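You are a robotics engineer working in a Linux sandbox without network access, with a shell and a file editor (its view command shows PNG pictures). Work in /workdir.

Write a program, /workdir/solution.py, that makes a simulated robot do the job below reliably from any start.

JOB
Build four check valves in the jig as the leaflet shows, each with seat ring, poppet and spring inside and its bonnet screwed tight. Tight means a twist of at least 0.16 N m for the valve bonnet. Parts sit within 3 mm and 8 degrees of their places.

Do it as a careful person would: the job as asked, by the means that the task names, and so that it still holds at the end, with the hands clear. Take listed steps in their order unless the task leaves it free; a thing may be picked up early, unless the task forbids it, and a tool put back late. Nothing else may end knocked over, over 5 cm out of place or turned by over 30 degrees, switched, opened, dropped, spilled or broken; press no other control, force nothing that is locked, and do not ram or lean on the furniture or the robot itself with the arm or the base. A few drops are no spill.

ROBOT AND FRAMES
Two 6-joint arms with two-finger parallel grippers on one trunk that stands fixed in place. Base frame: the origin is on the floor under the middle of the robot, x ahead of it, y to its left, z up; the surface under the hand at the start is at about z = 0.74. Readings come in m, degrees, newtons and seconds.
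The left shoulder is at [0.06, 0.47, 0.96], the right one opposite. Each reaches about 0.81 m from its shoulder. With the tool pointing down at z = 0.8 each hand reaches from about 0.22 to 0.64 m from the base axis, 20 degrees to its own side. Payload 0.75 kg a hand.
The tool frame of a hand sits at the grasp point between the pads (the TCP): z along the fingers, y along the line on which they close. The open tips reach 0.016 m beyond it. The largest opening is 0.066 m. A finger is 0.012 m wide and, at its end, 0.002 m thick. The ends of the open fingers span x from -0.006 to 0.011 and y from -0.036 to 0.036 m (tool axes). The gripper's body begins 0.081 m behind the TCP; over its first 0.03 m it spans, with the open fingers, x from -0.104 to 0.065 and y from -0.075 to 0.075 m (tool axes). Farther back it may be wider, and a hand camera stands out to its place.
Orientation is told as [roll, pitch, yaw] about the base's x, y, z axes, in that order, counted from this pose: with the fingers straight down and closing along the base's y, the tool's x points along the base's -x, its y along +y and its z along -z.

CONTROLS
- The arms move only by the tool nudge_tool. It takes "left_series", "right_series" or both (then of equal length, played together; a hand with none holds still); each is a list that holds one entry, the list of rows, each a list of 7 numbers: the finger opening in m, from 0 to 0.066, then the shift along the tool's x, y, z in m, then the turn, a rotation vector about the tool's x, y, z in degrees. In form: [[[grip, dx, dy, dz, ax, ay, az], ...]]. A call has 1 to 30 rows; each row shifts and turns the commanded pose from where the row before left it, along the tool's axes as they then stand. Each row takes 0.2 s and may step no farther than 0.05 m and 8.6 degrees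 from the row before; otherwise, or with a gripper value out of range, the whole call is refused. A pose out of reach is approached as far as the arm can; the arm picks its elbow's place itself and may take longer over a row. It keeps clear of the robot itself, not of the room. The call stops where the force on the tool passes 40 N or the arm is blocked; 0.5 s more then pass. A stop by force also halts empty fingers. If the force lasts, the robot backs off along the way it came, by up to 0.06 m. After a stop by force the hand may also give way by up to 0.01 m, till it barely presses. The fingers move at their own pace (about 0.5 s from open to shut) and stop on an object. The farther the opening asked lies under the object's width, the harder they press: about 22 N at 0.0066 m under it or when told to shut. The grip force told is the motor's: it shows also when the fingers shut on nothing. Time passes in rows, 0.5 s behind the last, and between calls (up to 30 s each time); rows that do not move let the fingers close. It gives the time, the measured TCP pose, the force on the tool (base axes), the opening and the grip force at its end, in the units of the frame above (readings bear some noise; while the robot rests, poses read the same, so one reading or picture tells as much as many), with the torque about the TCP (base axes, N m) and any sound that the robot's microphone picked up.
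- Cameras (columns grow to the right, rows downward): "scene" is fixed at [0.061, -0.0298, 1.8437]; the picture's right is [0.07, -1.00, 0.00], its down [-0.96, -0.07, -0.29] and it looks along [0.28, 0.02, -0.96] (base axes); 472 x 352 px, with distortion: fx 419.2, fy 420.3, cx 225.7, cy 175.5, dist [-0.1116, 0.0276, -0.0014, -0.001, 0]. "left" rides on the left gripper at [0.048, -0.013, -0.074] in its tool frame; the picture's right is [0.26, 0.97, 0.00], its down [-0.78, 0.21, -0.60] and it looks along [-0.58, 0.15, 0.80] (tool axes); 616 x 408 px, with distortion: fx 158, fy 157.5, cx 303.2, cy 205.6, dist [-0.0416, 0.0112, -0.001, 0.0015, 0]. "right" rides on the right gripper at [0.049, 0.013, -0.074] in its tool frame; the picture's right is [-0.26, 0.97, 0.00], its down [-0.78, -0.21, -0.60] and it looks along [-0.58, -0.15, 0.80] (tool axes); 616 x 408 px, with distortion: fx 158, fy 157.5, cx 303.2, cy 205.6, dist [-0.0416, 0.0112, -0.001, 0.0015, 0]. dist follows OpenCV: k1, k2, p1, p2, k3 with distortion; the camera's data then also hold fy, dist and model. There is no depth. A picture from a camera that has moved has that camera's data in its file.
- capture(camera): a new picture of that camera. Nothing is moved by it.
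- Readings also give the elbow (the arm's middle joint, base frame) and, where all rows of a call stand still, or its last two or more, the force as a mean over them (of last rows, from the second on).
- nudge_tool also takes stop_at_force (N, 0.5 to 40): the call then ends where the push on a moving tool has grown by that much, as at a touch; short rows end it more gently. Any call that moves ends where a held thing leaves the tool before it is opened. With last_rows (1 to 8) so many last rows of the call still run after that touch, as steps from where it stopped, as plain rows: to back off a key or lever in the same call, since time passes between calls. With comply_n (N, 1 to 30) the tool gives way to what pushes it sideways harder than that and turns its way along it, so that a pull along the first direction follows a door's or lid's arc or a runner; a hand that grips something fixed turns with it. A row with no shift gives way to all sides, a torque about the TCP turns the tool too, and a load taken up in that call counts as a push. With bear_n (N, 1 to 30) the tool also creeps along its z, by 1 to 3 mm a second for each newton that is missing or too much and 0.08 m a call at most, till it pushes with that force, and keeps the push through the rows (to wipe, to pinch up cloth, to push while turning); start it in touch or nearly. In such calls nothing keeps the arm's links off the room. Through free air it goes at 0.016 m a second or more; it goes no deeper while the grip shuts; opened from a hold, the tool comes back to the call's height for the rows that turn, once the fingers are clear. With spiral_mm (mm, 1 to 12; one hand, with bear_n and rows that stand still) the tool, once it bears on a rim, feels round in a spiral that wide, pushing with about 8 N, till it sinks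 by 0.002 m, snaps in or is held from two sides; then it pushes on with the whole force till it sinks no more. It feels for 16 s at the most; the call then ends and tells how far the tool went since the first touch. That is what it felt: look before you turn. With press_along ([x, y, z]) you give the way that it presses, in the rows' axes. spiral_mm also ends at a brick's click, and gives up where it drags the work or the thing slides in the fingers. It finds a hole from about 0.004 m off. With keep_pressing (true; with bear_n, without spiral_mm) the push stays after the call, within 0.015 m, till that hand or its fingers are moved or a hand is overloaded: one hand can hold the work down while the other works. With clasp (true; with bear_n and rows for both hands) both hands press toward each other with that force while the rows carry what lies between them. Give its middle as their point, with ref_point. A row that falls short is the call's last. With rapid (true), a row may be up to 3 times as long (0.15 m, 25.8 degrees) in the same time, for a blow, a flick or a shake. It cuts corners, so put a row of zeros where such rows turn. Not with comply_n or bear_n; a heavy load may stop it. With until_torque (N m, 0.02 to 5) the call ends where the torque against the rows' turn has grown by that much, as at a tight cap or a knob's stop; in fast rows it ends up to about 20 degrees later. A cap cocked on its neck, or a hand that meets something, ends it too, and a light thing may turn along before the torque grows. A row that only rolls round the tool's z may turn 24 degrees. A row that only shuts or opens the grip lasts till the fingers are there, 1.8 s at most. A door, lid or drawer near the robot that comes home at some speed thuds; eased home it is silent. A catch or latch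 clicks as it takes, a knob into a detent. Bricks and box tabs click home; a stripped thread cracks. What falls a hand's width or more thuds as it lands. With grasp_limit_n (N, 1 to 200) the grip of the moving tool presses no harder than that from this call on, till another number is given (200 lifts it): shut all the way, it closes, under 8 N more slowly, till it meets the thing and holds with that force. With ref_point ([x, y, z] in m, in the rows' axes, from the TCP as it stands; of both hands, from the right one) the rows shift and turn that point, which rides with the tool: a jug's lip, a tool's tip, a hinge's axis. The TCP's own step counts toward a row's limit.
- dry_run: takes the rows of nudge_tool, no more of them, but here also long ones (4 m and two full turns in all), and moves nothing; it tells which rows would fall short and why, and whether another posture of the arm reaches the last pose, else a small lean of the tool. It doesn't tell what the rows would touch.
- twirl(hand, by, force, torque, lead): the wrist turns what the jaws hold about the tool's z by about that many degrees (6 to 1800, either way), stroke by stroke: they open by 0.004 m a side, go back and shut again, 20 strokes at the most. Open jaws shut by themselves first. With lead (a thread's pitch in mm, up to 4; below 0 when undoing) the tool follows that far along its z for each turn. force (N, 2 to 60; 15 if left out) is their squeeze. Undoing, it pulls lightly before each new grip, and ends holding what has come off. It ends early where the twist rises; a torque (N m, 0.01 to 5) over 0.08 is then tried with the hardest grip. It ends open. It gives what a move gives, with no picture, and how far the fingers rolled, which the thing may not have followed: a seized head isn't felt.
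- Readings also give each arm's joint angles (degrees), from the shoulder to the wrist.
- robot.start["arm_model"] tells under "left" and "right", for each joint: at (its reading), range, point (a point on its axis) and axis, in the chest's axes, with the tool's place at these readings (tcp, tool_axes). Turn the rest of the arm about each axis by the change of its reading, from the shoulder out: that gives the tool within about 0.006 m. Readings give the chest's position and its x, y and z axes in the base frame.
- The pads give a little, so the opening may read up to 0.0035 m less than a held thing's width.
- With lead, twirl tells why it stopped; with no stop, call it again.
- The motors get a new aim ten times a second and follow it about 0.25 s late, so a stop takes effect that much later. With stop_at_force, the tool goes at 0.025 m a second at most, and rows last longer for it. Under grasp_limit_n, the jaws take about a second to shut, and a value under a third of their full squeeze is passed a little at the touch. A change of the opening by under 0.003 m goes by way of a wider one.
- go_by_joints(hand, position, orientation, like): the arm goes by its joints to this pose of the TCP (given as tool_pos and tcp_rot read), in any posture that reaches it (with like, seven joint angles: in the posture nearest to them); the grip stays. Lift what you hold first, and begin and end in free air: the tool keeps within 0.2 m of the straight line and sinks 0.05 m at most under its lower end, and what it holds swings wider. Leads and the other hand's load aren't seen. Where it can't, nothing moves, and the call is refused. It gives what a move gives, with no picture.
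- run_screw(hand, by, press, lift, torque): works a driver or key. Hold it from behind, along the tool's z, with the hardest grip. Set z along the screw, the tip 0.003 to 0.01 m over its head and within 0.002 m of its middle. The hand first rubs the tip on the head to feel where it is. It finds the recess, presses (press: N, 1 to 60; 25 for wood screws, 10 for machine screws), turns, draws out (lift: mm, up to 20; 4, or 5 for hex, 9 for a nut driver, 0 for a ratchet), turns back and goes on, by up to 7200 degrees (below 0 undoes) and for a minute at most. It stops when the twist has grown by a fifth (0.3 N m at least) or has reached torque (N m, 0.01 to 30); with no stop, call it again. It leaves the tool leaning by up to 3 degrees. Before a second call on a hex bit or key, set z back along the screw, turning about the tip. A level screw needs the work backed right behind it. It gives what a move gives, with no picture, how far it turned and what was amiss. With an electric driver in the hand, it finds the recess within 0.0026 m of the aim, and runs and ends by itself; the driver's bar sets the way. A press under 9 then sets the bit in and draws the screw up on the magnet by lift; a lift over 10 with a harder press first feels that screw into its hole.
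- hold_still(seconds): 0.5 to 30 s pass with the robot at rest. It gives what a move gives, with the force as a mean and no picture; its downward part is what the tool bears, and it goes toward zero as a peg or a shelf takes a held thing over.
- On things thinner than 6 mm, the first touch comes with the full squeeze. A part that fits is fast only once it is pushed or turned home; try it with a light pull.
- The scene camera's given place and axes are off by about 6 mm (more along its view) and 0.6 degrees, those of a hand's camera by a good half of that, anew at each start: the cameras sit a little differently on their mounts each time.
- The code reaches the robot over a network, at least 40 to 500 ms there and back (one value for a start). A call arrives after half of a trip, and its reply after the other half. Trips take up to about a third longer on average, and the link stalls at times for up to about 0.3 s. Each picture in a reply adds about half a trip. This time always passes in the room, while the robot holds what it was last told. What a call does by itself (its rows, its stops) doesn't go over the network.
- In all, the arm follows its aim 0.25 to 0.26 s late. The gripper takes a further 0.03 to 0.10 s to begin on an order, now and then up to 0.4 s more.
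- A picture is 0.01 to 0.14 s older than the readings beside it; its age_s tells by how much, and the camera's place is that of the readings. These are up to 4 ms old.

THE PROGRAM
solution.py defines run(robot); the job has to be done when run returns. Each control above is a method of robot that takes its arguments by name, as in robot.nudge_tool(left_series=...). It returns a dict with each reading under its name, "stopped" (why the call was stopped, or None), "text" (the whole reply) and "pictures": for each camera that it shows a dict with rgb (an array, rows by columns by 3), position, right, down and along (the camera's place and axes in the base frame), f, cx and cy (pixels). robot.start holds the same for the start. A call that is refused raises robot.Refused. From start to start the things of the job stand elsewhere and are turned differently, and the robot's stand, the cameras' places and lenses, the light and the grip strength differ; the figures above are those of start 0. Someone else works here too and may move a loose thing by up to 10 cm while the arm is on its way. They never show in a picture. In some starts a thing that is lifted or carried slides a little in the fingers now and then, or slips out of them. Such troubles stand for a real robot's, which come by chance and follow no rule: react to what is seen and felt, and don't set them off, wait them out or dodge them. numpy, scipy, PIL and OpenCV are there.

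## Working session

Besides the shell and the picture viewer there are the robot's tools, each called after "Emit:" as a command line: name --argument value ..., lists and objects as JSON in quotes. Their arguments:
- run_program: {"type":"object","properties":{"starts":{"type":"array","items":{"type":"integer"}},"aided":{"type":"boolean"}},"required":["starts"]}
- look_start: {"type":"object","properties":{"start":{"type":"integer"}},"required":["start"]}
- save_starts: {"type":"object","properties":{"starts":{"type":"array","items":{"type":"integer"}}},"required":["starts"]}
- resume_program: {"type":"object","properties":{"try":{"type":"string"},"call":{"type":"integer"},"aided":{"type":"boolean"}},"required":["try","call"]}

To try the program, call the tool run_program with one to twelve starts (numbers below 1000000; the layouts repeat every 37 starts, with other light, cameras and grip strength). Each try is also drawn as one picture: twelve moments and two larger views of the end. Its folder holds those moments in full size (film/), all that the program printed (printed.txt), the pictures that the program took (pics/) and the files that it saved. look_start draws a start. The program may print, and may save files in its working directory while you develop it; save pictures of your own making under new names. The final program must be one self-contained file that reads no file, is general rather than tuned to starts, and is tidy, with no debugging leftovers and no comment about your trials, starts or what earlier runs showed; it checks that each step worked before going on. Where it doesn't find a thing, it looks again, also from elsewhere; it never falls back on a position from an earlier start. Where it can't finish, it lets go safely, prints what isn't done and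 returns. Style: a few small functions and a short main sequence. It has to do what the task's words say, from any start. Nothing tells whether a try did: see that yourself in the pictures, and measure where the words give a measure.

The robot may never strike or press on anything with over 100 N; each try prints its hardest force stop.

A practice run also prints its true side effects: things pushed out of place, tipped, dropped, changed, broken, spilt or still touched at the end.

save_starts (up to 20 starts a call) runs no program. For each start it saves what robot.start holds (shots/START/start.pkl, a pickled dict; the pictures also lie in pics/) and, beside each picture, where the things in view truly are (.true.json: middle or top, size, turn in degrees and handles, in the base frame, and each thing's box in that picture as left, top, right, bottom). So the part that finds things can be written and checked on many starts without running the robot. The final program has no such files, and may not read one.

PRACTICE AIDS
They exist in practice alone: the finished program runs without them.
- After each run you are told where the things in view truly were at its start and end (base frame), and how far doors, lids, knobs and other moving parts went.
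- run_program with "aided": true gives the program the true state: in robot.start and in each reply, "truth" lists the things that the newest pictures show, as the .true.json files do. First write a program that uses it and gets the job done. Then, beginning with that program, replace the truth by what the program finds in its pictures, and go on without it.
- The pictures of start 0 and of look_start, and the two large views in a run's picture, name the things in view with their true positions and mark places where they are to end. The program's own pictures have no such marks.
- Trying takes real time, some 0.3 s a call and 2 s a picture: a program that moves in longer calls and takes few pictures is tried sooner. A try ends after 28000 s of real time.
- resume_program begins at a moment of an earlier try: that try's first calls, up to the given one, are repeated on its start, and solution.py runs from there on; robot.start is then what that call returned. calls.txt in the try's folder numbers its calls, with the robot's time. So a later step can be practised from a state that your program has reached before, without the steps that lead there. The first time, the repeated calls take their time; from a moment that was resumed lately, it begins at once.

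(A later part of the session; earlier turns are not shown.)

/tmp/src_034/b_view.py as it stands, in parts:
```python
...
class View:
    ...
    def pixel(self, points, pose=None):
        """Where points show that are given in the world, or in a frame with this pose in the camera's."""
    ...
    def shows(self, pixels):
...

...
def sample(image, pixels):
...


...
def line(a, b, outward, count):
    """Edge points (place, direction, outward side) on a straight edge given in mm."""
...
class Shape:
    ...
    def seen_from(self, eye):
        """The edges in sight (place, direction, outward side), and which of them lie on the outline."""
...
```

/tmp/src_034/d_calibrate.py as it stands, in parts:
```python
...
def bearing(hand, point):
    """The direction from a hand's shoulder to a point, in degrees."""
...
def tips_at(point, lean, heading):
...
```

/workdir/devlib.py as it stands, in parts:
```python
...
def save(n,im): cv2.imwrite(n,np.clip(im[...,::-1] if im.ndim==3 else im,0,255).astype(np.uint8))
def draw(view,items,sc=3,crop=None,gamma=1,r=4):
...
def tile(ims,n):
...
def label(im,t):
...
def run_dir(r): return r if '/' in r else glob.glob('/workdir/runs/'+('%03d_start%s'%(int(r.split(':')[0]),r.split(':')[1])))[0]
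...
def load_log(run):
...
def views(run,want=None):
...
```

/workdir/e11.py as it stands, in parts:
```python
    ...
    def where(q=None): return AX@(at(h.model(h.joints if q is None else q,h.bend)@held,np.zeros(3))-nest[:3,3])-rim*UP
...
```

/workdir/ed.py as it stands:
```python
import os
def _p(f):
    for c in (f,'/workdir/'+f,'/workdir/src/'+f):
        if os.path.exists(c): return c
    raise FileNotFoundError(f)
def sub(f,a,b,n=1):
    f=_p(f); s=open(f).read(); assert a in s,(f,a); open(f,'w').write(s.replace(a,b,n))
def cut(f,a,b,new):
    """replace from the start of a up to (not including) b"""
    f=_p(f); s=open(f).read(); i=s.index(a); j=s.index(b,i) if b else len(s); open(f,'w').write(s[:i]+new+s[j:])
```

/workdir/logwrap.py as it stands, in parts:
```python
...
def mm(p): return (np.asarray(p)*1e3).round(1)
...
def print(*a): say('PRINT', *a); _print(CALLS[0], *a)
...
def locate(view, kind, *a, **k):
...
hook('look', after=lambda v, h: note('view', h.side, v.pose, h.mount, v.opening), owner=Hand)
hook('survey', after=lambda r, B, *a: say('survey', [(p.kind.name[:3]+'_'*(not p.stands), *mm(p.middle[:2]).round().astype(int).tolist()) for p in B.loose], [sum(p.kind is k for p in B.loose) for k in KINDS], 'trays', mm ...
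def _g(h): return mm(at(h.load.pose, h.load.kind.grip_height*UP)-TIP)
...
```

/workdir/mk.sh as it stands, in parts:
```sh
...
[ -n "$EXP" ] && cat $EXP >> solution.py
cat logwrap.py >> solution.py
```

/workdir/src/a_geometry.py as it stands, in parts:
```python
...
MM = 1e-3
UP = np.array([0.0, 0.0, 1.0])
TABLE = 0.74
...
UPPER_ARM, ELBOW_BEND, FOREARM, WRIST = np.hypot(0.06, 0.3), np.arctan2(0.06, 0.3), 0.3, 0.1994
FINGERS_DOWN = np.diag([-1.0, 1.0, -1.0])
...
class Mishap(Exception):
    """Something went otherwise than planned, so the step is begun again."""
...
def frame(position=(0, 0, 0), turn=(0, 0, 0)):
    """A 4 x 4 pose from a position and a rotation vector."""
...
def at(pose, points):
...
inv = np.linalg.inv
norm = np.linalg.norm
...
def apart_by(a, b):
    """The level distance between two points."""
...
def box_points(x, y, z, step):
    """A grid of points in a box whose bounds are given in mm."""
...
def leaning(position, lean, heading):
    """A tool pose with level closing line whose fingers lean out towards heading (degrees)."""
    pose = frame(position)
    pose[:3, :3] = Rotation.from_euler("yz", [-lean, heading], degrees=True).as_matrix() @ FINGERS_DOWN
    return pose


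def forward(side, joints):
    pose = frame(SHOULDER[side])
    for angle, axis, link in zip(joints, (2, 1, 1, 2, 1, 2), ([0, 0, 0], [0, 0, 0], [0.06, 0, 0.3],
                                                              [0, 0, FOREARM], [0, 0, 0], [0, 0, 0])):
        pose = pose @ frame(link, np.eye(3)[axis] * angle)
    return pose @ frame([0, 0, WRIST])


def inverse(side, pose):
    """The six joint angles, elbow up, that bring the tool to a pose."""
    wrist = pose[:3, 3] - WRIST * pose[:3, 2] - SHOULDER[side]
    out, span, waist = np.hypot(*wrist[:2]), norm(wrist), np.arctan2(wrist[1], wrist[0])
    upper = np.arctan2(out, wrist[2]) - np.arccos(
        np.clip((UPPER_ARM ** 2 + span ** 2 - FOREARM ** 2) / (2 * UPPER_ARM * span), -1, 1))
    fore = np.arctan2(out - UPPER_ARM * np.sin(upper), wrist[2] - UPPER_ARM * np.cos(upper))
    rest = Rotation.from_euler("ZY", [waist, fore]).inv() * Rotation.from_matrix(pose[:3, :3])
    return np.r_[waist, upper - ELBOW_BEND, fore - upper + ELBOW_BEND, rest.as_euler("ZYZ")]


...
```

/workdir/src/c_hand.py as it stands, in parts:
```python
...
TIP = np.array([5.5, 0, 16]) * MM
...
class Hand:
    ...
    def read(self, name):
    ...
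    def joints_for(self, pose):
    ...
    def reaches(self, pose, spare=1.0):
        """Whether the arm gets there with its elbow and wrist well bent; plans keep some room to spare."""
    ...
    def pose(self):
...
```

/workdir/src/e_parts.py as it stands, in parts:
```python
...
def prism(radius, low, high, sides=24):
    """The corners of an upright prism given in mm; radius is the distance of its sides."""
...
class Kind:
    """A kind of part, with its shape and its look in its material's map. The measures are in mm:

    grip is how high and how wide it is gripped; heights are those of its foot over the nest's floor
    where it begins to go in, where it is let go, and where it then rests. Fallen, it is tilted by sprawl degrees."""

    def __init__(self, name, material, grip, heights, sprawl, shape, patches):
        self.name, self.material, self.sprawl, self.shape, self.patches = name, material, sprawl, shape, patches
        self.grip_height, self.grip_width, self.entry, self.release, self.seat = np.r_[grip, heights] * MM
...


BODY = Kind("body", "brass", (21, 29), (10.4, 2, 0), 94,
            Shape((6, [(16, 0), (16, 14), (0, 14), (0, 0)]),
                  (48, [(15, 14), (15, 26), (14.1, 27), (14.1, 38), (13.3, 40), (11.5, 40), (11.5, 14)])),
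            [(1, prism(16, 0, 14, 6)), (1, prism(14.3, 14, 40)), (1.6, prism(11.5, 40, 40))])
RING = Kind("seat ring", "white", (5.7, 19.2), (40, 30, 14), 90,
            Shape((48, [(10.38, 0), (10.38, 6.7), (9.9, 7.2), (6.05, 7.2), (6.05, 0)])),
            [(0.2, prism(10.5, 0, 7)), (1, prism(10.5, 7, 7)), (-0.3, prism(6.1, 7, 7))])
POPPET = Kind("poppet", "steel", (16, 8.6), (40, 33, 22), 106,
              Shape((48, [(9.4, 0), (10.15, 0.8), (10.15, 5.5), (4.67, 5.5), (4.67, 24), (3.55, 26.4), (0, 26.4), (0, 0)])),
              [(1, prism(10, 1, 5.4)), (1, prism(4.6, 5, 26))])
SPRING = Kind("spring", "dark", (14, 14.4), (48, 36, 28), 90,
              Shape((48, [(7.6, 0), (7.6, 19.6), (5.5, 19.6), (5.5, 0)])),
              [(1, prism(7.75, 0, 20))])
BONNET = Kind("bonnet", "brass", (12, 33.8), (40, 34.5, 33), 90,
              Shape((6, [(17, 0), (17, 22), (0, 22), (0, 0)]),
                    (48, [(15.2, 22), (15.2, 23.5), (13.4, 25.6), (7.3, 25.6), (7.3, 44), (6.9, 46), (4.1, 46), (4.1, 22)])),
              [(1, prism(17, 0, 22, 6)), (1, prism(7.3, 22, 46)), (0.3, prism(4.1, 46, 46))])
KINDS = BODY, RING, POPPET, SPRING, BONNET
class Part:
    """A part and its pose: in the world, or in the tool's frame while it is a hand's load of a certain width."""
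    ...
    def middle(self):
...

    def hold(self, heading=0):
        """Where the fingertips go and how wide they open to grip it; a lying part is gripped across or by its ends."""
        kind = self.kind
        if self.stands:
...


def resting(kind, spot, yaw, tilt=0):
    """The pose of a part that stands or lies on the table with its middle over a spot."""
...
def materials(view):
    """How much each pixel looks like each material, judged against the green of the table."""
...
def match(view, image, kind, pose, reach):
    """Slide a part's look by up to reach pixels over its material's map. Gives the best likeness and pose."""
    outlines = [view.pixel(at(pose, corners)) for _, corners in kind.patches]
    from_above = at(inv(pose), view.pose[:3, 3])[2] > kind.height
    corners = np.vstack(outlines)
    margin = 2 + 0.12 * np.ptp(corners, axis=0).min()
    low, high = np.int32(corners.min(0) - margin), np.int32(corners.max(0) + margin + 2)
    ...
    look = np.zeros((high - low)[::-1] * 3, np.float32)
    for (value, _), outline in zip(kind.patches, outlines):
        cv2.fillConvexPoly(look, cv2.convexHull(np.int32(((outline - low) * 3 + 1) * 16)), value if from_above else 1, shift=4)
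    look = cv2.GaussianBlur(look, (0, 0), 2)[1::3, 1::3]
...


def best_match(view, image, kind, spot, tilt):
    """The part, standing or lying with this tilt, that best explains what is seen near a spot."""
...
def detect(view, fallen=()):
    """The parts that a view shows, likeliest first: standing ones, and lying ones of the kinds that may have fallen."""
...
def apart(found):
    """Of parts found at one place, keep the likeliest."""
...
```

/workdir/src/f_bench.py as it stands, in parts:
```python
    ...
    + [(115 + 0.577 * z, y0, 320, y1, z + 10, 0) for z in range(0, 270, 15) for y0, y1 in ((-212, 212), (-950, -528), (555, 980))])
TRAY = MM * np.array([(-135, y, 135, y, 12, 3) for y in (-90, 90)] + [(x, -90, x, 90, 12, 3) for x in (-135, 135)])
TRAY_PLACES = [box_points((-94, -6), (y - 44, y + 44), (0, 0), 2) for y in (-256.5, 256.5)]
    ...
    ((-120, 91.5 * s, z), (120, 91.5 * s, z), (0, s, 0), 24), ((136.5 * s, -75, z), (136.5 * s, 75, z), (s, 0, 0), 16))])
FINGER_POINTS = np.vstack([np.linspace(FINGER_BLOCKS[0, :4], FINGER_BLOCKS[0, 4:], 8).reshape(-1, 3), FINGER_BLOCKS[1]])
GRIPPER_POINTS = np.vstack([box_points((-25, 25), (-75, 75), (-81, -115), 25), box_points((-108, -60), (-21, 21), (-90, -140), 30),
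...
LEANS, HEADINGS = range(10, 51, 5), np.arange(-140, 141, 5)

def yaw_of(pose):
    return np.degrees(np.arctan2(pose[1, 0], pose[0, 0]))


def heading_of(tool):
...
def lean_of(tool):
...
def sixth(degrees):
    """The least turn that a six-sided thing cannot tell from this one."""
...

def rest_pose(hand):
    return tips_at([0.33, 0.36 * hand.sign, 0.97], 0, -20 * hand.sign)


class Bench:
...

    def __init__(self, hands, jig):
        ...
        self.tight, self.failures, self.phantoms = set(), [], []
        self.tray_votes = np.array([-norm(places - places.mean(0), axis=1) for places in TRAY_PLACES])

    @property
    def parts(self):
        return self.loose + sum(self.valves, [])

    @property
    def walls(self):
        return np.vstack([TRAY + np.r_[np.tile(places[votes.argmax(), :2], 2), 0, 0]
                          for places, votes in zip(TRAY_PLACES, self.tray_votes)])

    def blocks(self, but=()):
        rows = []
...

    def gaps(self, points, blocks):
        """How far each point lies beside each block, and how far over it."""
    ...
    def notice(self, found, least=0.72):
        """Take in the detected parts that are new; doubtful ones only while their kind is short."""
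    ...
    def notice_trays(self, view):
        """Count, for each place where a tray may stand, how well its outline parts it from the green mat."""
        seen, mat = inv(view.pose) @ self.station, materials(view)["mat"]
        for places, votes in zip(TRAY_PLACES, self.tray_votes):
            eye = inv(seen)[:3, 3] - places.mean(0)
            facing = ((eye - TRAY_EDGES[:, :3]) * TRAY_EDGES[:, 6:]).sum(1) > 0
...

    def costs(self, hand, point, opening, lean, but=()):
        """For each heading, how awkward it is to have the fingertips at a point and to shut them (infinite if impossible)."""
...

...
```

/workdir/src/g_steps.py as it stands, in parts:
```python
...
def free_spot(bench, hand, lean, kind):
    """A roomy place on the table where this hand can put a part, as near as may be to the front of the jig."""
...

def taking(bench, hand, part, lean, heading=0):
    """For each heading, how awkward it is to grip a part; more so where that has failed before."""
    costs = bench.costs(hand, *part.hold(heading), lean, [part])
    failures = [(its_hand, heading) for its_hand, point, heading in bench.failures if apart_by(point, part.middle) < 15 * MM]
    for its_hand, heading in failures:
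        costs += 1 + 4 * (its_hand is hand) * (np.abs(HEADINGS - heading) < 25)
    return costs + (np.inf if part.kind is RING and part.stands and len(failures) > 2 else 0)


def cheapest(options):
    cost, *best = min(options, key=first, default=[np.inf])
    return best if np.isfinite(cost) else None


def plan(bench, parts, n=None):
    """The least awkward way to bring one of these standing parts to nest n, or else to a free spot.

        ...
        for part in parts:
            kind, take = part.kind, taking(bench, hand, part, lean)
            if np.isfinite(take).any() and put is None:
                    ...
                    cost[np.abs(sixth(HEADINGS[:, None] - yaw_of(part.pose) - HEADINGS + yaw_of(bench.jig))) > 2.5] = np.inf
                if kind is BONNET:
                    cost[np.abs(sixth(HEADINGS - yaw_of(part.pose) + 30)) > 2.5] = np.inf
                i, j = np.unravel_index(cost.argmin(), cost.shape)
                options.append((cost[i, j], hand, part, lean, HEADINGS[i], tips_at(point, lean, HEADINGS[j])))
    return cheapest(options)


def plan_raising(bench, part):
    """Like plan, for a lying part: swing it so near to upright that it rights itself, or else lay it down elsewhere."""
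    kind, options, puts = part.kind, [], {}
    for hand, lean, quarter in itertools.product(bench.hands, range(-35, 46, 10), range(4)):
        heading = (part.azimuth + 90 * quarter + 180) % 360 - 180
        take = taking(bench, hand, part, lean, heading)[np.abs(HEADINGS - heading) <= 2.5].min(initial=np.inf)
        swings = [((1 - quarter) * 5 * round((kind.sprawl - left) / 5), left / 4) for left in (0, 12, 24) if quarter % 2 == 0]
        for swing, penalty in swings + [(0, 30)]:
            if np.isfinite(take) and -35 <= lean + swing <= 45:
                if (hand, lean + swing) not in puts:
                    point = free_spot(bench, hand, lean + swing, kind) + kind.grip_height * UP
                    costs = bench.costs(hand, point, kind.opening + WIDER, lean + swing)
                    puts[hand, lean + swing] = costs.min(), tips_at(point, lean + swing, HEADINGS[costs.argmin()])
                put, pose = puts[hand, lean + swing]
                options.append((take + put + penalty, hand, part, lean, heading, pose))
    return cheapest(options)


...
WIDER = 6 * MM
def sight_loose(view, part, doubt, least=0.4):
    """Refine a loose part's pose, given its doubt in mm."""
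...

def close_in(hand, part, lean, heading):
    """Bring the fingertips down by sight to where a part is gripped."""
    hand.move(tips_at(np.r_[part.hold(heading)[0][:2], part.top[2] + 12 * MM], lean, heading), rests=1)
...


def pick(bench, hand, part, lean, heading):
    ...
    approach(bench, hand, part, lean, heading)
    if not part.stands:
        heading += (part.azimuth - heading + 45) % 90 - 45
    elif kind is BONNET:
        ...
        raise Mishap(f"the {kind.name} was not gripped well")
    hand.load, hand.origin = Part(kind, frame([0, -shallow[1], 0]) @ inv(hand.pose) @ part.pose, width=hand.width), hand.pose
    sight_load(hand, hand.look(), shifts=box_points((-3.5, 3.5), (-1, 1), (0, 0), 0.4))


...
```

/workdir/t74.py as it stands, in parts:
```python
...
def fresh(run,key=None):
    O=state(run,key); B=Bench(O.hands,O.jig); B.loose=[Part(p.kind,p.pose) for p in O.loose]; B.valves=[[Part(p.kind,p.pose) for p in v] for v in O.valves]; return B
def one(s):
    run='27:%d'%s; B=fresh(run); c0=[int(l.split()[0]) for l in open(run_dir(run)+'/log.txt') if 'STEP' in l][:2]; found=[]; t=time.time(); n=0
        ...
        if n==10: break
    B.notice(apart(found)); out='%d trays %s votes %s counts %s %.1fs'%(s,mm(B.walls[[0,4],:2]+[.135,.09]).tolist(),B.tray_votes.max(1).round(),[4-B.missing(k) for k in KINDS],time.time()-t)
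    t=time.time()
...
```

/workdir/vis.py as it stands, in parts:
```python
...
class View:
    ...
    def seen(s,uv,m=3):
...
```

```bash
cd /workdir && python - <<'E'
from ed import *
sub('a_geometry.py','''    rest = Rotation.from_euler("ZY", [waist, fore]).inv() * Rotation.from_matrix(pose[:3, :3])
    return np.r_[waist, upper - ELBOW_BEND, fore - upper + ELBOW_BEND, rest.as_euler("ZYZ")]''',
'''    rest = frame(turn=[0, -fore, 0]) @ frame(turn=-waist * UP) @ pose
    return np.array([waist, upper - ELBOW_BEND, fore - upper + ELBOW_BEND, np.arctan2(rest[1, 2], rest[0, 2]),
                     np.arccos(rest[2, 2]), np.arctan2(rest[2, 1], -rest[2, 0])])''')
sub('a_geometry.py','''    pose = frame(position)
    pose[:3, :3] = Rotation.from_euler("yz", [-lean, heading], degrees=True).as_matrix() @ FINGERS_DOWN
    return pose''','''    return frame(position, np.radians(heading) * UP) @ frame(turn=[0, np.radians(180 - lean), 0])''')
cut('f_bench.py','TRAY = MM','FINGER_POINTS','''TRAY_PLACES = [box_points((-90, -10), (y - 40, y + 40), (0, 0), 2) for y in (-256.5, 256.5)]
TRAY_TURNS = [frame(turn=yaw * UP) for yaw in np.radians(np.arange(-7.5, 8, 1.5))]
TRAY_EDGES = np.vstack([line(*ends, count) for s in (-1, 1) for z in (0, 9) for *ends, count in (
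    ((-120, 91 * s, z), (120, 91 * s, z), (0, s, 0), 16), ((136 * s, -75, z), (136 * s, 75, z), (s, 0, 0), 10))])
TRAY_WALLS = np.array([line(a, b, UP, 6)[:, :3] for s in (-1, 1)
                       for a, b in (((-135, 90 * s, 0), (135, 90 * s, 0)), ((135 * s, -90, 0), (135 * s, 90, 0)))])
''')
sub('f_bench.py','''        self.tray_votes = np.array([-norm(places - places.mean(0), axis=1) for places in TRAY_PLACES])
''','''        self.tray_votes = np.array([[-norm(places - places.mean(0), axis=1) - abs(turn[1, 0]) for turn in TRAY_TURNS]
                                    for places in TRAY_PLACES])
''')
cut('f_bench.py','    @property\n    def walls','    def blocks','''    @property
    def walls(self):
        rows = []
        for places, votes in zip(TRAY_PLACES, self.tray_votes):
            turn, place = np.unravel_index(votes.argmax(), votes.shape)
            for wall in at(TRAY_TURNS[turn], TRAY_WALLS) + places[place]:
                rows += [(*np.minimum(a, b)[:2], *np.maximum(a, b)[:2], 12 * MM, 3 * MM) for a, b in zip(wall, wall[1:])]
        return np.array(rows)

''')
cut('f_bench.py','        for places, votes in zip(TRAY_PLACES, self.tray_votes):\n            eye','    def costs','''        for places, tray_votes in zip(TRAY_PLACES, self.tray_votes):
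            eye = inv(seen)[:3, 3] - places.mean(0)
            facing = ((eye - TRAY_EDGES[:, :3]) * TRAY_EDGES[:, 6:]).sum(1) > 0
            edges = TRAY_EDGES[(facing == (TRAY_EDGES[:, 2] == 0)) & (norm(TRAY_EDGES[:, :3] - eye, axis=1) < 1.8 * eye[2])]
            for turn, votes in zip(TRAY_TURNS, tray_votes) if len(edges) else ():
                outer, inner = (view.pixel(places[:, None] + at(turn, edges[:, :3] + side * edges[:, 6:]), seen)
                                for side in (1.5 * MM, -1.5 * MM))
                votes += np.sum((sample(mat, outer) - sample(mat, inner)) * view.shows(outer) * view.shows(inner), 1)

''')
sub('logwrap.py',"'trays', mm(B.walls[[0, 4], :2]+[.135, .09]).tolist()))","'trays', trays(B)))\ndef trays(B): return [(*mm(p[k[1], :2]).tolist(), round(float(yaw_of(TRAY_TURNS[k[0]])), 1)) for p, v in zip(TRAY_PLACES, B.tray_votes) for k in [np.unravel_index(v.argmax(), v.shape)]]")
sub('t74.py',"mm(B.walls[[0,4],:2]+[.135,.09]).tolist(),B.tray_votes.max(1).round()","trays(B),B.tray_votes.max((1,2)).round()")
sub('t74.py',"def one(s)","def trays(B): return [(*mm(p[k[1], :2]).tolist(), round(float(yaw_of(TRAY_TURNS[k[0]])), 1)) for p, v in zip(TRAY_PLACES, B.tray_votes) for k in [np.unravel_index(v.argmax(), v.shape)]]\ndef one(s)")
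sub('t74.py','Pool(6)','Pool(2)')
E
python - <<'E'
from devlib import *
rng=np.random.default_rng(0)
for _ in range(5):
    j=np.radians(rng.uniform([-60,0,20,-80,20,-150],[60,60,100,80,100,150])); print(np.abs(inverse('left',forward('left',j))-j).max())
print(np.abs(leaning([0,0,0],20,30)[:3,:3]-Rotation.from_euler("yz", [-20, 30], degrees=True).as_matrix() @ FINGERS_DOWN).max())
E
python t74.py
```

```text
5.162537064506978e-15
4.440892098500626e-16
2.220446049250313e-16
3.3306690738754696e-16
3.3306690738754696e-16
2.220446049250313e-16
13 trays [(-50.0, -258.5, 0.0), (-52.0, 254.5, 0.0)] votes [98. 57.] counts [5, 4, 3, 3, 3] 10.7s 0.9s
14 trays [(-48.0, -256.5, 0.0), (-48.0, 256.5, 0.0)] votes [114.  67.] counts [4, 4, 4, 4, 4] 11.1s
    seat ring [ 296.1 -147.   745.6] None
    bonnet [534.3 359.1 765. ] ('left', 10, 40, np.float64(9.8)) 1.0s
15 trays [(-50.0, -256.5, 0.0), (-52.0, 254.5, 0.0)] votes [99. 53.] counts [4, 4, 4, 4, 4] 9.4s 0.7s
16 trays [(-50.0, -258.5, 0.0), (-68.0, 246.5, -1.5)] votes [114.  55.] counts [4, 4, 4, 4, 4] 11.8s 1.0s
17 trays [(-50.0, -256.5, 0.0), (-48.0, 256.5, 0.0)] votes [115.  71.] counts [4, 4, 4, 4, 4] 10.9s 0.8s
18 trays [(-48.0, -256.5, 0.0), (-50.0, 254.5, 0.0)] votes [73. 70.] counts [4, 4, 4, 3, 4] 10.9s 0.9s
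19 trays [(-50.0, -256.5, 0.0), (-50.0, 274.5, 4.5)] votes [94. 62.] counts [4, 4, 4, 4, 4] 11.4s
    bonnet [359.5 260.2 765. ] ('left', 45, 40, np.float64(10.7)) 0.9s
20 trays [(-50.0, -256.5, 0.0), (-50.0, 256.5, 1.5)] votes [98. 54.] counts [4, 3, 4, 3, 4] 10.1s 0.9s
21 trays [(-50.0, -256.5, 0.0), (-48.0, 252.5, 0.0)] votes [118.  62.] counts [4, 4, 3, 4, 4] 11.7s
    bonnet [321.2 348.3 765. ] ('left', 15, -70, np.float64(17.5)) 0.8s
22 trays [(-50.0, -256.5, 0.0), (-54.0, 254.5, -1.5)] votes [131.  59.] counts [4, 4, 4, 4, 4] 11.9s 0.8s
23 trays [(-50.0, -258.5, 0.0), (-48.0, 254.5, 0.0)] votes [99. 48.] counts [4, 4, 4, 4, 4] 12.1s
    seat ring [ 406.7 -358.3  745.6] ('right', 20, -10, np.float64(11.2))
    bonnet [656.4  78.1 765. ] None
    bonnet [414.7 199.9 765. ] ('left', 50, 40, np.float64(21.5)) 0.7s
24 trays [(-48.0, -256.5, 0.0), (-48.0, 256.5, 0.0)] votes [108.  62.] counts [4, 4, 4, 4, 4] 10.7s 0.7s
```

```bash
cd /workdir && cat > t77.py <<'E'
from devlib import *
from t74 import fresh
def surveyed(run):
    B=fresh(run); c0=[int(l.split()[0]) for l in open(run_dir(run)+'/log.txt') if 'STEP' in l][:2]; found=[]
    V=list(views(run,set(range(c0[0],c0[1]+1))))[:10]
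    for v in V: B.notice_trays(v); found+=detect(v)
    B.notice(apart(found)); return B
def d(w): return w and (w[0].side,w[1].kind.name,w[2],round(float(w[3])),mm(at(w[4],TIP)).tolist(),round(lean_of(w[4])),round(heading_of(w[4])))
if __name__=='__main__':
    B=surveyed('27:23'); print(mm(B.jig[:3,3]))
    for p in B.loose:
        if p.middle[0]>B.jig[0,3]+.03: print(p.kind.name,mm(p.middle),mm(at(inv(B.station),p.middle)),d(plan(B,[p])))
    rng=np.random.default_rng(1)
    for k in KINDS:
        for _ in range(4):
            while True:
                s=np.r_[rng.uniform([.33,-.33],[.58,.33]),TABLE]
                if B.gaps(s[None],B.blocks())[0].min()>.03: break
            p=Part(k,resting(k,s,rng.uniform(-180,180),k.sprawl)); B.loose.append(p); t=time.time()
            print(k.name,mm(p.middle),round(p.azimuth),d(plan_raising(B,p)),'%.1f'%(time.time()-t)); B.loose.pop()
E
python t77.py
```

```text
[577.1 -57.2 752. ]
seat ring [ 713.9 -313.8  745.6] [ 135.4 -257.4    5.6] ('right', 'seat ring', 30, 30, [477.1, -48.0, 745.7], 30, 75)
seat ring [ 765.3 -317.8  745.6] [ 186.7 -261.6    5.6] ('right', 'seat ring', 45, 15, [397.1, -80.0, 745.7], 45, 15)
bonnet [656.4  78.1 765. ] [ 80.  134.9  25. ] None
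spring [ 652.8 -182.5  751.8] [  75.  -125.8   11.8] ('right', 'spring', 25, 10, [477.1, -144.0, 754.0], 25, 30)
body [ 467.4 -311.8  757.5] 91 ('right', 'body', -35, 91, [397.1, -80.0, 761.0], 45, 15) 2.3
body [359.   81.5 757.5] 100 ('left', 'body', 35, -80, [397.1, 368.0, 761.0], -35, -55) 2.7
body [339.9  18.9 757.5] -15 ('right', 'body', 25, 75, [477.1, -144.0, 761.0], 25, 40) 3.5
body [345.6  93.3 757.5] 127 ('left', 'body', -15, -53, [461.1, 160.0, 761.0], -15, -75) 2.3
seat ring [ 478.2 -158.3  752.4] 122 ('right', 'seat ring', -25, 122, [397.1, -80.0, 745.7], 40, 15) 2.2
seat ring [350.4 234.4 752.4] 130 ('left', 'seat ring', -5, -50, [461.1, 160.0, 745.7], -5, -80) 2.0
seat ring [491.4 145.1 752.4] 121 ('left', 'seat ring', -5, -59, [445.1, 144.0, 745.7], -5, -25) 2.0
seat ring [336.1 114.5 752.4] 151 ('left', 'seat ring', 35, -29, [477.1, 368.0, 745.7], -30, -15) 2.4
poppet [ 495.1 -167.9  749.6] 97 ('right', 'poppet', 5, 7, [397.1, -80.0, 756.0], 5, 50) 1.9
poppet [345.7 214.8 749.6] -121 ('left', 'poppet', -35, -121, [397.1, -80.0, 756.0], 45, -30) 2.2
poppet [356.5  87.9 749.6] -43 ('left', 'poppet', -5, -43, [461.1, 160.0, 756.0], -5, -35) 2.5
poppet [379.1 327.5 749.6] -92 ('left', 'poppet', -5, -2, [461.1, 160.0, 756.0], -5, -35) 2.1
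spring [349.3  -7.6 749.6] -103 ('right', 'spring', 35, 77, [461.1, -304.0, 754.0], -30, 20) 2.9
spring [363.2   4.  749.6] 103 ('left', 'spring', 35, -77, [477.1, 368.0, 754.0], -30, -15) 2.7
spring [377.  -71.  749.6] -97 ('right', 'spring', 35, 83, [461.1, -304.0, 754.0], -30, 20) 2.8
spring [407.2 -68.9 749.6] 159 ('left', 'spring', 45, -21, [397.1, 368.0, 754.0], -35, 15) 3.6
bonnet [380.3 322.2 759. ] 93 ('left', 'bonnet', 45, -87, [461.1, 384.0, 752.0], -35, 0) 2.6
bonnet [ 456. -319.  759.] -2 ('right', 'bonnet', -35, -2, [397.1, -80.0, 752.0], 45, 10) 3.1
bonnet [ 334.2 -129.7  759. ] 180 ('right', 'bonnet', 45, 0, [429.1, -304.0, 752.0], -35, -30) 2.4
bonnet [487.6 -90.6 759. ] 94 ('right', 'bonnet', 25, 4, [397.1, -64.0, 752.0], 25, 40) 1.7
```

```bash
cd /workdir && cat > t78.py <<'E'
from t77 import *
B=surveyed('27:23')
p=min(B.loose,key=lambda p:norm(p.middle[:2]-(.656,.078))); print(yaw_of(p.pose))
for h in B.hands:
  for lean in LEANS:
    c=taking(B,h,p,lean); 
    pose=tips_at(p.hold()[0],lean,bearing(h,p.middle))
    print(h.side,lean,[(int(a),round(float(b),1)) for a,b in zip(HEADINGS,c) if np.isfinite(b)],h.reaches(pose,.35),np.degrees(h.joints_for(pose)).round())
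print([(q.kind.name,mm(q.middle)) for q in B.loose if apart_by(q.middle,p.middle)<.15])
E
python t78.py | cut -c1-250; grep -n "656\|65[5-7]\.[0-9] *7[6-9]" runs/027_start23/log.txt | cut -c1-160 | head
```

```text
40.0
left 10 [] False [-33.  78.  11.  -1.  80.  -1.]
left 15 [] False [-33.  78.  11.  -1.  75.  -1.]
left 20 [] False [-33.  79.  11.  -1.  70.  -1.]
left 25 [] False [-33.  79.  11.  -1.  64.  -1.]
left 30 [] False [-33.  80.  11.  -1.  58.  -1.]
left 35 [] False [-33.  70.  33.  -1.  41.  -1.]
left 40 [(-45, 39.2), (-40, 32.6), (-35, 32.6), (-30, 16.8), (-25, 7.6), (-20, 18.6)] True [-33.  66.  45.  -1.  29.  -1.]
left 45 [(-25, 14.9), (-20, 14.9), (-15, 16.6), (-10, 28.8)] True [-33.  63.  52.  -1.  19.  -1.]
left 50 [] False [-33.  62.  58.  -1.   9.  -1.]
right 10 [] False [42. 78. 12.  1. 81.  2.]
right 15 [] False [42. 78. 12.  1. 75.  2.]
right 20 [] False [42. 79. 12.  1. 70.  2.]
right 25 [] False [42. 79. 12.  1. 65.  2.]
right 30 [] False [42. 80. 12.  1. 59.  2.]
right 35 [] False [42. 81. 12.  1. 53.  2.]
right 40 [] False [42. 82. 12.  1. 47.  2.]
right 45 [] False [42. 83. 12.  1. 41.  2.]
right 50 [] False [42. 84. 12.  1. 35.  2.]
[('body', array([601.7, 145.2, 762. ])), ('bonnet', array([656.4,  78.1, 765. ]))]
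2:58 survey [('sea', 407, -358), ('sea', 496, -7), ('sea', 714, -314), ('sea', 765, -318), ('pop', 396, -147), ('bod', 495, 74), ('pop', 447, -96), ('pop', 406,
7:66    loose [ 656.7 -182.2  737.2] yaw 0.0 tilt 0.0 0.87 T[-3.7 -2.8] z[-12.   9.] tilt 0 yaw -11.0
340:656    placed spring 3 [-0.3  0.1 26.8] yaw -0.0 tilt 0.0 0.72
341:656    CONFIRM spring 3 [-0.3  0.1 26.8] yaw -0.0 tilt 0.0 0.72 T[-3.6 -3.8] z[28. 49.] tilt 0 yaw -128.0
342:656 STEP fit spring 1 t=1208
343:656  pick spring right (20, np.int64(0)) [ 361.  -294.3  742. ] yaw 0.0 tilt 0.0
```

```bash
cd /workdir && python - <<'E'
from ed import *
s=open('src/f_bench.py').read()
i=s.index('def yaw_of'); j=s.index('def rest_pose'); block=s[i:j]
open('src/f_bench.py','w').write(s[:i]+s[j:])
sub('a_geometry.py','def forward(side',block+'def forward(side')
sub('e_parts.py','''    def hold(self, heading=0):''','''    def askew(self, heading):
        """By how many degrees fingers with this heading miss the faces that they are to press on."""
        if self.stands:
            return sixth(heading - yaw_of(self.pose) + 30) * (self.kind is BONNET)
        return (heading - self.azimuth + 45) % 90 - 45

    def hold(self, heading=0):''')
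cut('g_steps.py','def taking','def cheapest','''def taking(bench, hand, part, lean, heading=0):
    """For each heading, how awkward it is to grip a part; the fingers can turn it by a little to suit them."""
    askew = part.askew(HEADINGS)
    return bench.costs(hand, *part.hold(heading), lean, [part]) + np.where(np.abs(askew) < 21, (askew / 4) ** 2, np.inf)


def shyness(bench, hand, part):
    """For each heading, a further cost where gripping a part has failed before; a ring is dragged clear in the end."""
    failures = [(its_hand, heading) for its_hand, point, heading in bench.failures if apart_by(point, part.middle) < 15 * MM]
    if part.kind is RING and part.stands and len(failures) > 2:
        return np.inf
    return sum(1 + 4 * (its_hand is hand) * (np.abs(HEADINGS - heading) < 25) for its_hand, heading in failures)


''')
sub('g_steps.py','kind, take = part.kind, taking(bench, hand, part, lean)','kind, take = part.kind, taking(bench, hand, part, lean) + shyness(bench, hand, part)')
sub('g_steps.py','''                if kind is BONNET:
                    cost[np.abs(sixth(HEADINGS - yaw_of(part.pose) + 30)) > 2.5] = np.inf
''','')
sub('g_steps.py','''        heading = (part.azimuth + 90 * quarter + 180) % 360 - 180
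        take = taking(bench, hand, part, lean, heading)[np.abs(HEADINGS - heading) <= 2.5].min(initial=np.inf)
''','''        square = part.azimuth + 90 * quarter
        costs = taking(bench, hand, part, lean, square) + shyness(bench, hand, part)
        take, heading = min(zip(np.where(np.cos(np.radians(HEADINGS - square)) > 0.9, costs, np.inf), HEADINGS))
''')
cut('g_steps.py','    if not part.stands:\n        heading +=','    close_in(hand, part, lean, heading)\n    hand.set_grip','''    costs = taking(bench, hand, part, lean, heading) + ((HEADINGS - heading) / 7) ** 2
    cost, heading = min(zip(np.where(np.abs(HEADINGS - heading) <= 15, costs, np.inf), HEADINGS))
    if np.isinf(cost):
        bench.loose.append(part)
        raise Mishap(f"there is no longer room to grip the {kind.name} from this side")
''')
sub('g_steps.py','''    hand.load, hand.origin = Part(kind, frame([0, -shallow[1], 0]) @ inv(hand.pose) @ part.pose, width=hand.width), hand.pose
''','''    squared = frame(part.middle, np.radians(part.askew(heading_of(hand.pose))) * UP) @ frame(-part.middle) @ part.pose
    hand.load, hand.origin = Part(kind, frame([0, -shallow[1], 0]) @ inv(hand.pose) @ squared, width=hand.width), hand.pose
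''')
E
python t77.py; grep -n "call\|tilt 9\|tilt 8\|tilt 10" runs/027_start21/log.txt | head -5
```

```text
[577.1 -57.2 752. ]
seat ring [ 713.9 -313.8  745.6] [ 135.4 -257.4    5.6] ('right', 'seat ring', 30, 30, [477.1, -48.0, 745.7], 30, 75)
seat ring [ 765.3 -317.8  745.6] [ 186.7 -261.6    5.6] ('right', 'seat ring', 45, 15, [397.1, -80.0, 745.7], 45, 15)
bonnet [656.4  78.1 765. ] [ 80.  134.9  25. ] ('left', 'bonnet', 40, -40, [477.1, -64.0, 752.0], 40, -45)
spring [ 652.8 -182.5  751.8] [  75.  -125.8   11.8] ('right', 'spring', 25, 10, [477.1, -144.0, 754.0], 25, 30)
body [ 467.4 -311.8  757.5] 91 ('right', 'body', -35, 90, [397.1, -80.0, 761.0], 45, 15) 1.9
body [359.   81.5 757.5] 100 ('left', 'body', 35, -80, [397.1, 368.0, 761.0], -35, -55) 2.3
body [339.9  18.9 757.5] -15 ('right', 'body', -25, -25, [397.1, -80.0, 761.0], 45, 15) 2.1
body [345.6  93.3 757.5] 127 ('left', 'body', -15, -55, [461.1, 160.0, 761.0], -15, -75) 2.0
seat ring [ 478.2 -158.3  752.4] 122 ('right', 'seat ring', 35, -55, [461.1, -304.0, 745.7], -30, 15) 1.9
seat ring [350.4 234.4 752.4] 130 ('left', 'seat ring', -5, -50, [461.1, 160.0, 745.7], -5, -80) 1.4
seat ring [491.4 145.1 752.4] 121 ('left', 'seat ring', -5, -60, [445.1, 144.0, 745.7], -5, -25) 2.3
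seat ring [336.1 114.5 752.4] 151 ('left', 'seat ring', 35, -25, [477.1, 368.0, 745.7], -30, -15) 3.2
poppet [ 495.1 -167.9  749.6] 97 ('right', 'poppet', 5, 5, [397.1, -80.0, 756.0], 5, 50) 2.5
poppet [345.7 214.8 749.6] -121 ('left', 'poppet', -35, -120, [397.1, -80.0, 756.0], 45, -30) 2.4
poppet [356.5  87.9 749.6] -43 ('left', 'poppet', -5, -45, [461.1, 160.0, 756.0], -5, -35) 3.2
poppet [379.1 327.5 749.6] -92 ('left', 'poppet', -35, -95, [397.1, -80.0, 756.0], 45, -30) 2.3
spring [349.3  -7.6 749.6] -103 ('right', 'spring', 35, 80, [461.1, -304.0, 754.0], -30, 20) 4.0
spring [363.2   4.  749.6] 103 ('left', 'spring', 35, -75, [477.1, 368.0, 754.0], -30, -15) 3.7
spring [377.  -71.  749.6] -97 ('right', 'spring', 35, 85, [461.1, -304.0, 754.0], -30, 20) 3.3
spring [407.2 -68.9 749.6] 159 ('left', 'spring', 45, -20, [397.1, 368.0, 754.0], -35, 15) 3.8
bonnet [380.3 322.2 759. ] 93 ('left', 'bonnet', 45, -85, [461.1, 384.0, 752.0], -35, 0) 2.6
bonnet [ 456. -319.  759.] -2 ('right', 'bonnet', -35, 0, [397.1, -80.0, 752.0], 45, 10) 3.1
bonnet [ 334.2 -129.7  759. ] 180 ('right', 'bonnet', 45, 0, [429.1, -304.0, 752.0], -35, -30) 3.5
bonnet [487.6 -90.6 759. ] 94 ('right', 'bonnet', 25, 5, [397.1, -64.0, 752.0], 25, 40) 2.2
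```

```bash
cd /workdir && cat > t79.py <<'E'
from devlib import *
# list views in which truth shows a tilted job part
for s in range(13,25):
    run='27:%d'%s; seen={}
    for n,k,r in load_log(run):
        if n=='capture':
            for t in r.get('truth') or []:
                if t['tilt']>50 and t['tilt']<130 and t['centre'][2]<.775 and any(w in t['name'] for w in('body','ring','poppet','spring','bonnet')):
                    seen.setdefault((t['name'],tuple(np.round(np.array(t['centre'][:2])/.01).astype(int).tolist()),t['tilt']),[]).append(r['call'])
    for k,v in seen.items(): print(s,k,len(v),v[:8])
E
python t79.py
```

```text
14 ('seat ring', (28, -20), 92) 185 [410, 414, 417, 420, 423, 427, 429, 431]
14 ('poppet', (30, -26), 106) 58 [410, 414, 417, 420, 429, 441, 443, 457]
14 ('valve spring', (38, -22), 98) 185 [410, 414, 417, 420, 423, 427, 429, 431]Traceback (most recent call last):
  File "/workdir/t79.py", line 8, in <module>
    if t['tilt']>50 and t['tilt']<130 and t['centre'][2]<.775 and any(w in t['name'] for w in('body','ring','poppet','spring','bonnet')):
       ~^^^^^^^^
KeyError: 'tilt'
```

```bash
cd /workdir && python - <<'E'
from ed import *
cut('g_steps.py','        for swing, penalty in swings + [(0, 30)]:','    return cheapest(options)\n\n\n# ------','''        for swing, penalty in swings + [(0, 30)]:
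            if np.isfinite(take) and -35 <= lean + swing <= 45:
                if (hand, lean + swing) not in puts:
                    point = free_spot(bench, hand, lean + swing, kind) + kind.grip_height * UP
                    puts[hand, lean + swing] = point, bench.costs(hand, point, kind.opening + WIDER, lean + swing)
                point, put = puts[hand, lean + swing]
                put = put + 20 * (not swing) * np.sin(np.radians(HEADINGS + 90 * quarter - bearing(hand, point))) ** 2
                goal = tips_at(point, lean + swing, HEADINGS[put.argmin()])
                options.append((take + put.min() + penalty, hand, part, lean, heading, goal))
''')
sub('g_steps.py','or else lay it down elsewhere."""','or else lay it elsewhere in line with the arm."""')
sub('t79.py',"t['tilt']>50 and t['tilt']<130","50<t.get('tilt',0)<130")
E
python t79.py
```

```text
14 ('seat ring', (28, -20), 92) 185 [410, 414, 417, 420, 423, 427, 429, 431]
14 ('poppet', (30, -26), 106) 58 [410, 414, 417, 420, 429, 441, 443, 457]
14 ('valve spring', (38, -22), 98) 185 [410, 414, 417, 420, 423, 427, 429, 431]
16 ('seat ring', (48, -41), 90) 185 [312, 316, 319, 322, 325, 331, 333, 335]
19 ('valve spring', (43, 8), 90) 60 [601, 603, 617, 621, 637, 639, 648, 652]
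21 ('valve body', (63, 14), 90) 319 [131, 134, 137, 140, 144, 146, 148, 150]
24 ('valve spring', (52, -11), 90) 9 [1683, 1685, 1701, 1703, 1723, 1725, 1736, 1738]
24 ('poppet', (50, -10), 66) 47 [1756, 1758, 1775, 1777, 1780, 1782, 1787, 1789]
24 ('valve spring', (51, -11), 90) 47 [1756, 1758, 1775, 1777, 1780, 1782, 1787, 1789]
```

```bash
cd /workdir && cat > t80.py <<'E'
from devlib import *
ims=[]
for s,name,kind in ((14,'seat ring',RING),(14,'poppet',POPPET),(14,'spring',SPRING),(16,'seat ring',RING),(19,'spring',SPRING),(21,'body',BODY)):
    run='27:%d'%s; cand=[]
    L=load_log(run)
    for i,(n,k,r) in enumerate(L):
        if n=='capture':
            for t in r.get('truth') or []:
                if name in t['name'] and 80<t.get('tilt',0)<130 and t['centre'][2]<.775:
                    p=r['pictures'][k['camera']]; cand.append((round(float(norm(np.array(p['position'])-t['centre'])),2),r['call'],np.array(t['centre']),t))
    cand.sort(key=first); pickd=[]
    for c in cand:
        if c[0]<.33 and all(abs(c[0]-d[0])>.015 for d in pickd): pickd.append(c)
    pickd=pickd[:7]; by={c[1]:c for c in pickd}
    for v in views(run,set(by)):
        d,call,c,t=by[v.call]; u=v.pixel(c)
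        if not v.shows(u): continue
        F=[p for p in detect(v,[kind]) if apart_by(p.middle,c)<.03]
        txt=''
        for p in F:
            a=p.azimuth
            try: sight_loose(v,p,3.5,0); sh=locate(v,p.kind,[p.pose],[1,1,1,2,2,2])[1]
            except Mishap: sh=0
            txt+=' [%s st%d L%.2f az %.0f->%.0f sh %.2f err %s]'%(p.kind.name,p.stands,p.likeness,a,p.azimuth,sh,mm(p.middle-c))
        print(s,name,call,d,txt)
        it=[(v.pixel(at(p.pose,p.kind.shape.seen_from(at(inv(p.pose),v.pose[:3,3]))[0][:,:3])),(255,0,0)) for p in F]
        w=int(9/d); ims.append(label(cv2.resize(draw(v,it,160/w/2*2,(int(u[0])-w//2,int(u[1])-w//2,w,w),r=2),(160,160)),'%d %d'%(s,call)))
save('v/a.png',tile(ims,9))
E
python t80.py
```

```text
14 seat ring 443 0.29  [seat ring st0 L0.89 az -25->-27 sh 0.67 err [-7.5 -6.1 -4.4]]
14 seat ring 471 0.27  [seat ring st0 L0.90 az -25->-26 sh 0.76 err [-6.3 -4.8 -3.7]]
14 poppet 441 0.29 
14 poppet 443 0.32  [poppet st0 L0.85 az 50->51 sh 0.50 err [-7.8 -1.7 -0. ]]
14 poppet 497 0.27 
14 spring 441 0.31 
16 seat ring 319 0.27  [seat ring st0 L0.85 az -80->-76 sh 0.69 err [ 5.1 -1.6  1.8]]
16 seat ring 325 0.22  [seat ring st0 L0.92 az -75->-75 sh 0.76 err [ 4.9 -2.   1.7]]
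19 spring 617 0.24 
19 spring 677 0.2  [spring st0 L0.79 az 120->127 sh 0.90 err [ 1.1 -4.5  1.8]]
19 spring 823 0.18  [spring st0 L0.89 az -50->-52 sh 0.94 err [-1.1 -1.9  1.6]]
19 spring 825 0.16  [spring st0 L0.89 az -55->-52 sh 0.91 err [-0.7 -1.6  1.2]]
21 body 140 0.25  [body st0 L0.95 az -75->-78 sh 0.77 err [-2.1 -3.   1.8]]
21 body 208 0.29  [body st0 L0.94 az -75->-78 sh 0.71 err [ 2.9 -4.   1.4]]
21 body 231 0.21  [body st0 L0.94 az -75->-78 sh 0.82 err [ 0.8 -3.8 -0.4]]
21 body 328 0.15  [body st0 L0.94 az -75->-78 sh 0.77 err [ 0.5 -3.   0.5]]
21 body 575 0.23  [body st0 L0.90 az -75->-78 sh 0.66 err [-1.8 -4.3  1.8]]
21 body 627 0.19 
```

View /workdir/v/a.png

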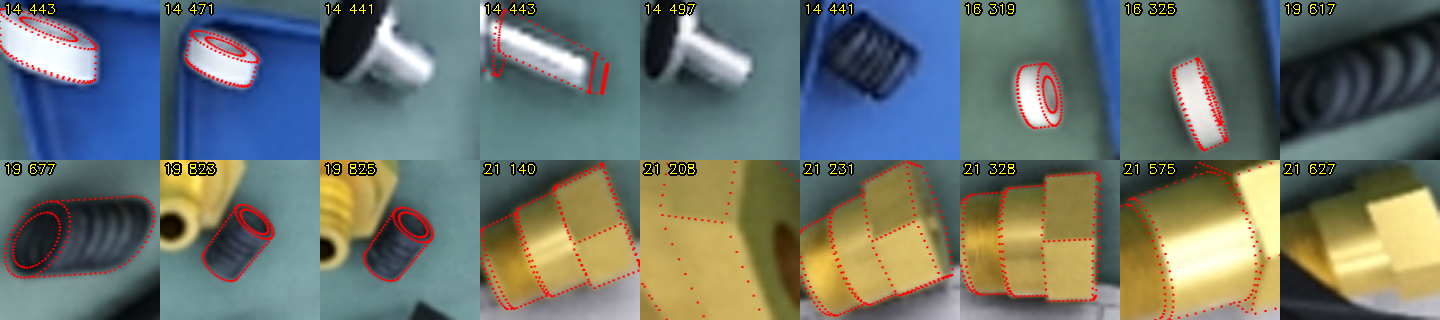

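```bash
cd /workdir && python - <<'E'
from ed import *
sub('e_parts.py','[(1, prism(16, 0, 14, 6)), (1, prism(14.3, 14, 40)), (1.6, prism(11.5, 40, 40))]','[(prism(16, 0, 14, 6), 1, 1), (prism(14.3, 14, 40), 1, 1), (prism(11.5, 40, 40), 1.6, None)]')
sub('e_parts.py','[(0.2, prism(10.5, 0, 7)), (1, prism(10.5, 7, 7)), (-0.3, prism(6.1, 7, 7))]','[(prism(10.5, 0, 7), 0.2, 1), (prism(10.5, 7, 7), 1, None), (prism(6.1, 7, 7), -0.3, None)]')
sub('e_parts.py','[(1, prism(10, 1, 5.4)), (1, prism(4.6, 5, 26))]','[(prism(10, 1, 5.4), 1, 1), (prism(4.6, 5, 26), 1, 1), (prism(9.6, 0, 0), None, 0)]')
sub('e_parts.py','[(1, prism(7.75, 0, 20))]','[(prism(7.75, 0, 20), 1, 1)]')
sub('e_parts.py','[(1, prism(17, 0, 22, 6)), (1, prism(7.3, 22, 46)), (0.3, prism(4.1, 46, 46))]','[(prism(17, 0, 22, 6), 1, 1), (prism(7.3, 22, 46), 1, 1), (prism(4.1, 46, 46), 0.3, None)]')
sub('e_parts.py','''    """A kind of part, with its shape and its look in its material's map. The measures are in mm:

''','''    """A kind of part. Its patches tell how it shows in its material's map from above and from below. Measures are in mm:

''')
sub('e_parts.py','''    outlines = [view.pixel(at(pose, corners)) for _, corners in kind.patches]
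    from_above = at(inv(pose), view.pose[:3, 3])[2] > kind.height
    corners = np.vstack(outlines)
''','''    side = 1 if at(inv(pose), view.pose[:3, 3])[2] > kind.height else 2
    patches = [(view.pixel(at(pose, patch[0])), patch[side]) for patch in kind.patches if patch[side] is not None]
    corners = np.vstack([outline for outline, _ in patches])
''')
sub('e_parts.py','''    for (value, _), outline in zip(kind.patches, outlines):
        cv2.fillConvexPoly(look, cv2.convexHull(np.int32(((outline - low) * 3 + 1) * 16)), value if from_above else 1, shift=4)''',
'''    for outline, value in patches:
        cv2.fillConvexPoly(look, cv2.convexHull(np.int32(((outline - low) * 3 + 1) * 16)), value, shift=4)''')
E
cat > t81.py <<'E'
from devlib import *
run='27:14'; ims=[]
for v in views(run,set(range(405,1200))):
    T=[t for t in v.truth or [] if 'poppet' in t['name'] and t['tilt']>80]
    if not T: continue
    c=np.array(T[0]['centre']); d=norm(v.pose[:3,3]-c); u=v.pixel(c)
    if d>.4 or not v.shows(u): continue
    m=materials(v); b=best_match(v,m['steel'],POPPET,c,POPPET.sprawl)
    F=[p for p in detect(v,[POPPET]) if apart_by(p.middle,c)<.03]
    print(v.call,'%.2f'%d,'direct L %.2f az %.0f'%(b.likeness,b.azimuth),[(p.kind.name,p.stands,round(p.likeness,2),round(p.azimuth)) for p in F])
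    w=50; im=draw(v,[],4,(int(u[0])-w//2,int(u[1])-w//2,w,w)); v.rgb=np.dstack([m['steel']*255]*3); ims+=[im,draw(v,[],4,(int(u[0])-w//2,int(u[1])-w//2,w,w))]
    if len(ims)>=16: break
save('v/a.png',tile(ims,8))
E
python t81.py
```

```text
441 0.29 direct L 0.79 az 55 []
443 0.32 direct L 0.85 az 50 [('poppet', np.False_, 0.85, 50)]
469 0.34 direct L 0.77 az 55 [('spring', np.True_, 0.77, 0)]
471 0.29 direct L 0.85 az 50 [('poppet', np.False_, 0.86, 50)]
485 0.39 direct L 0.57 az -125 []
497 0.28 direct L 0.84 az 55 [('poppet', np.False_, 0.83, 55)]
499 0.36 direct L 0.68 az -120 [('poppet', np.False_, 0.78, 50)]
525 0.29 direct L 0.82 az 55 []
```

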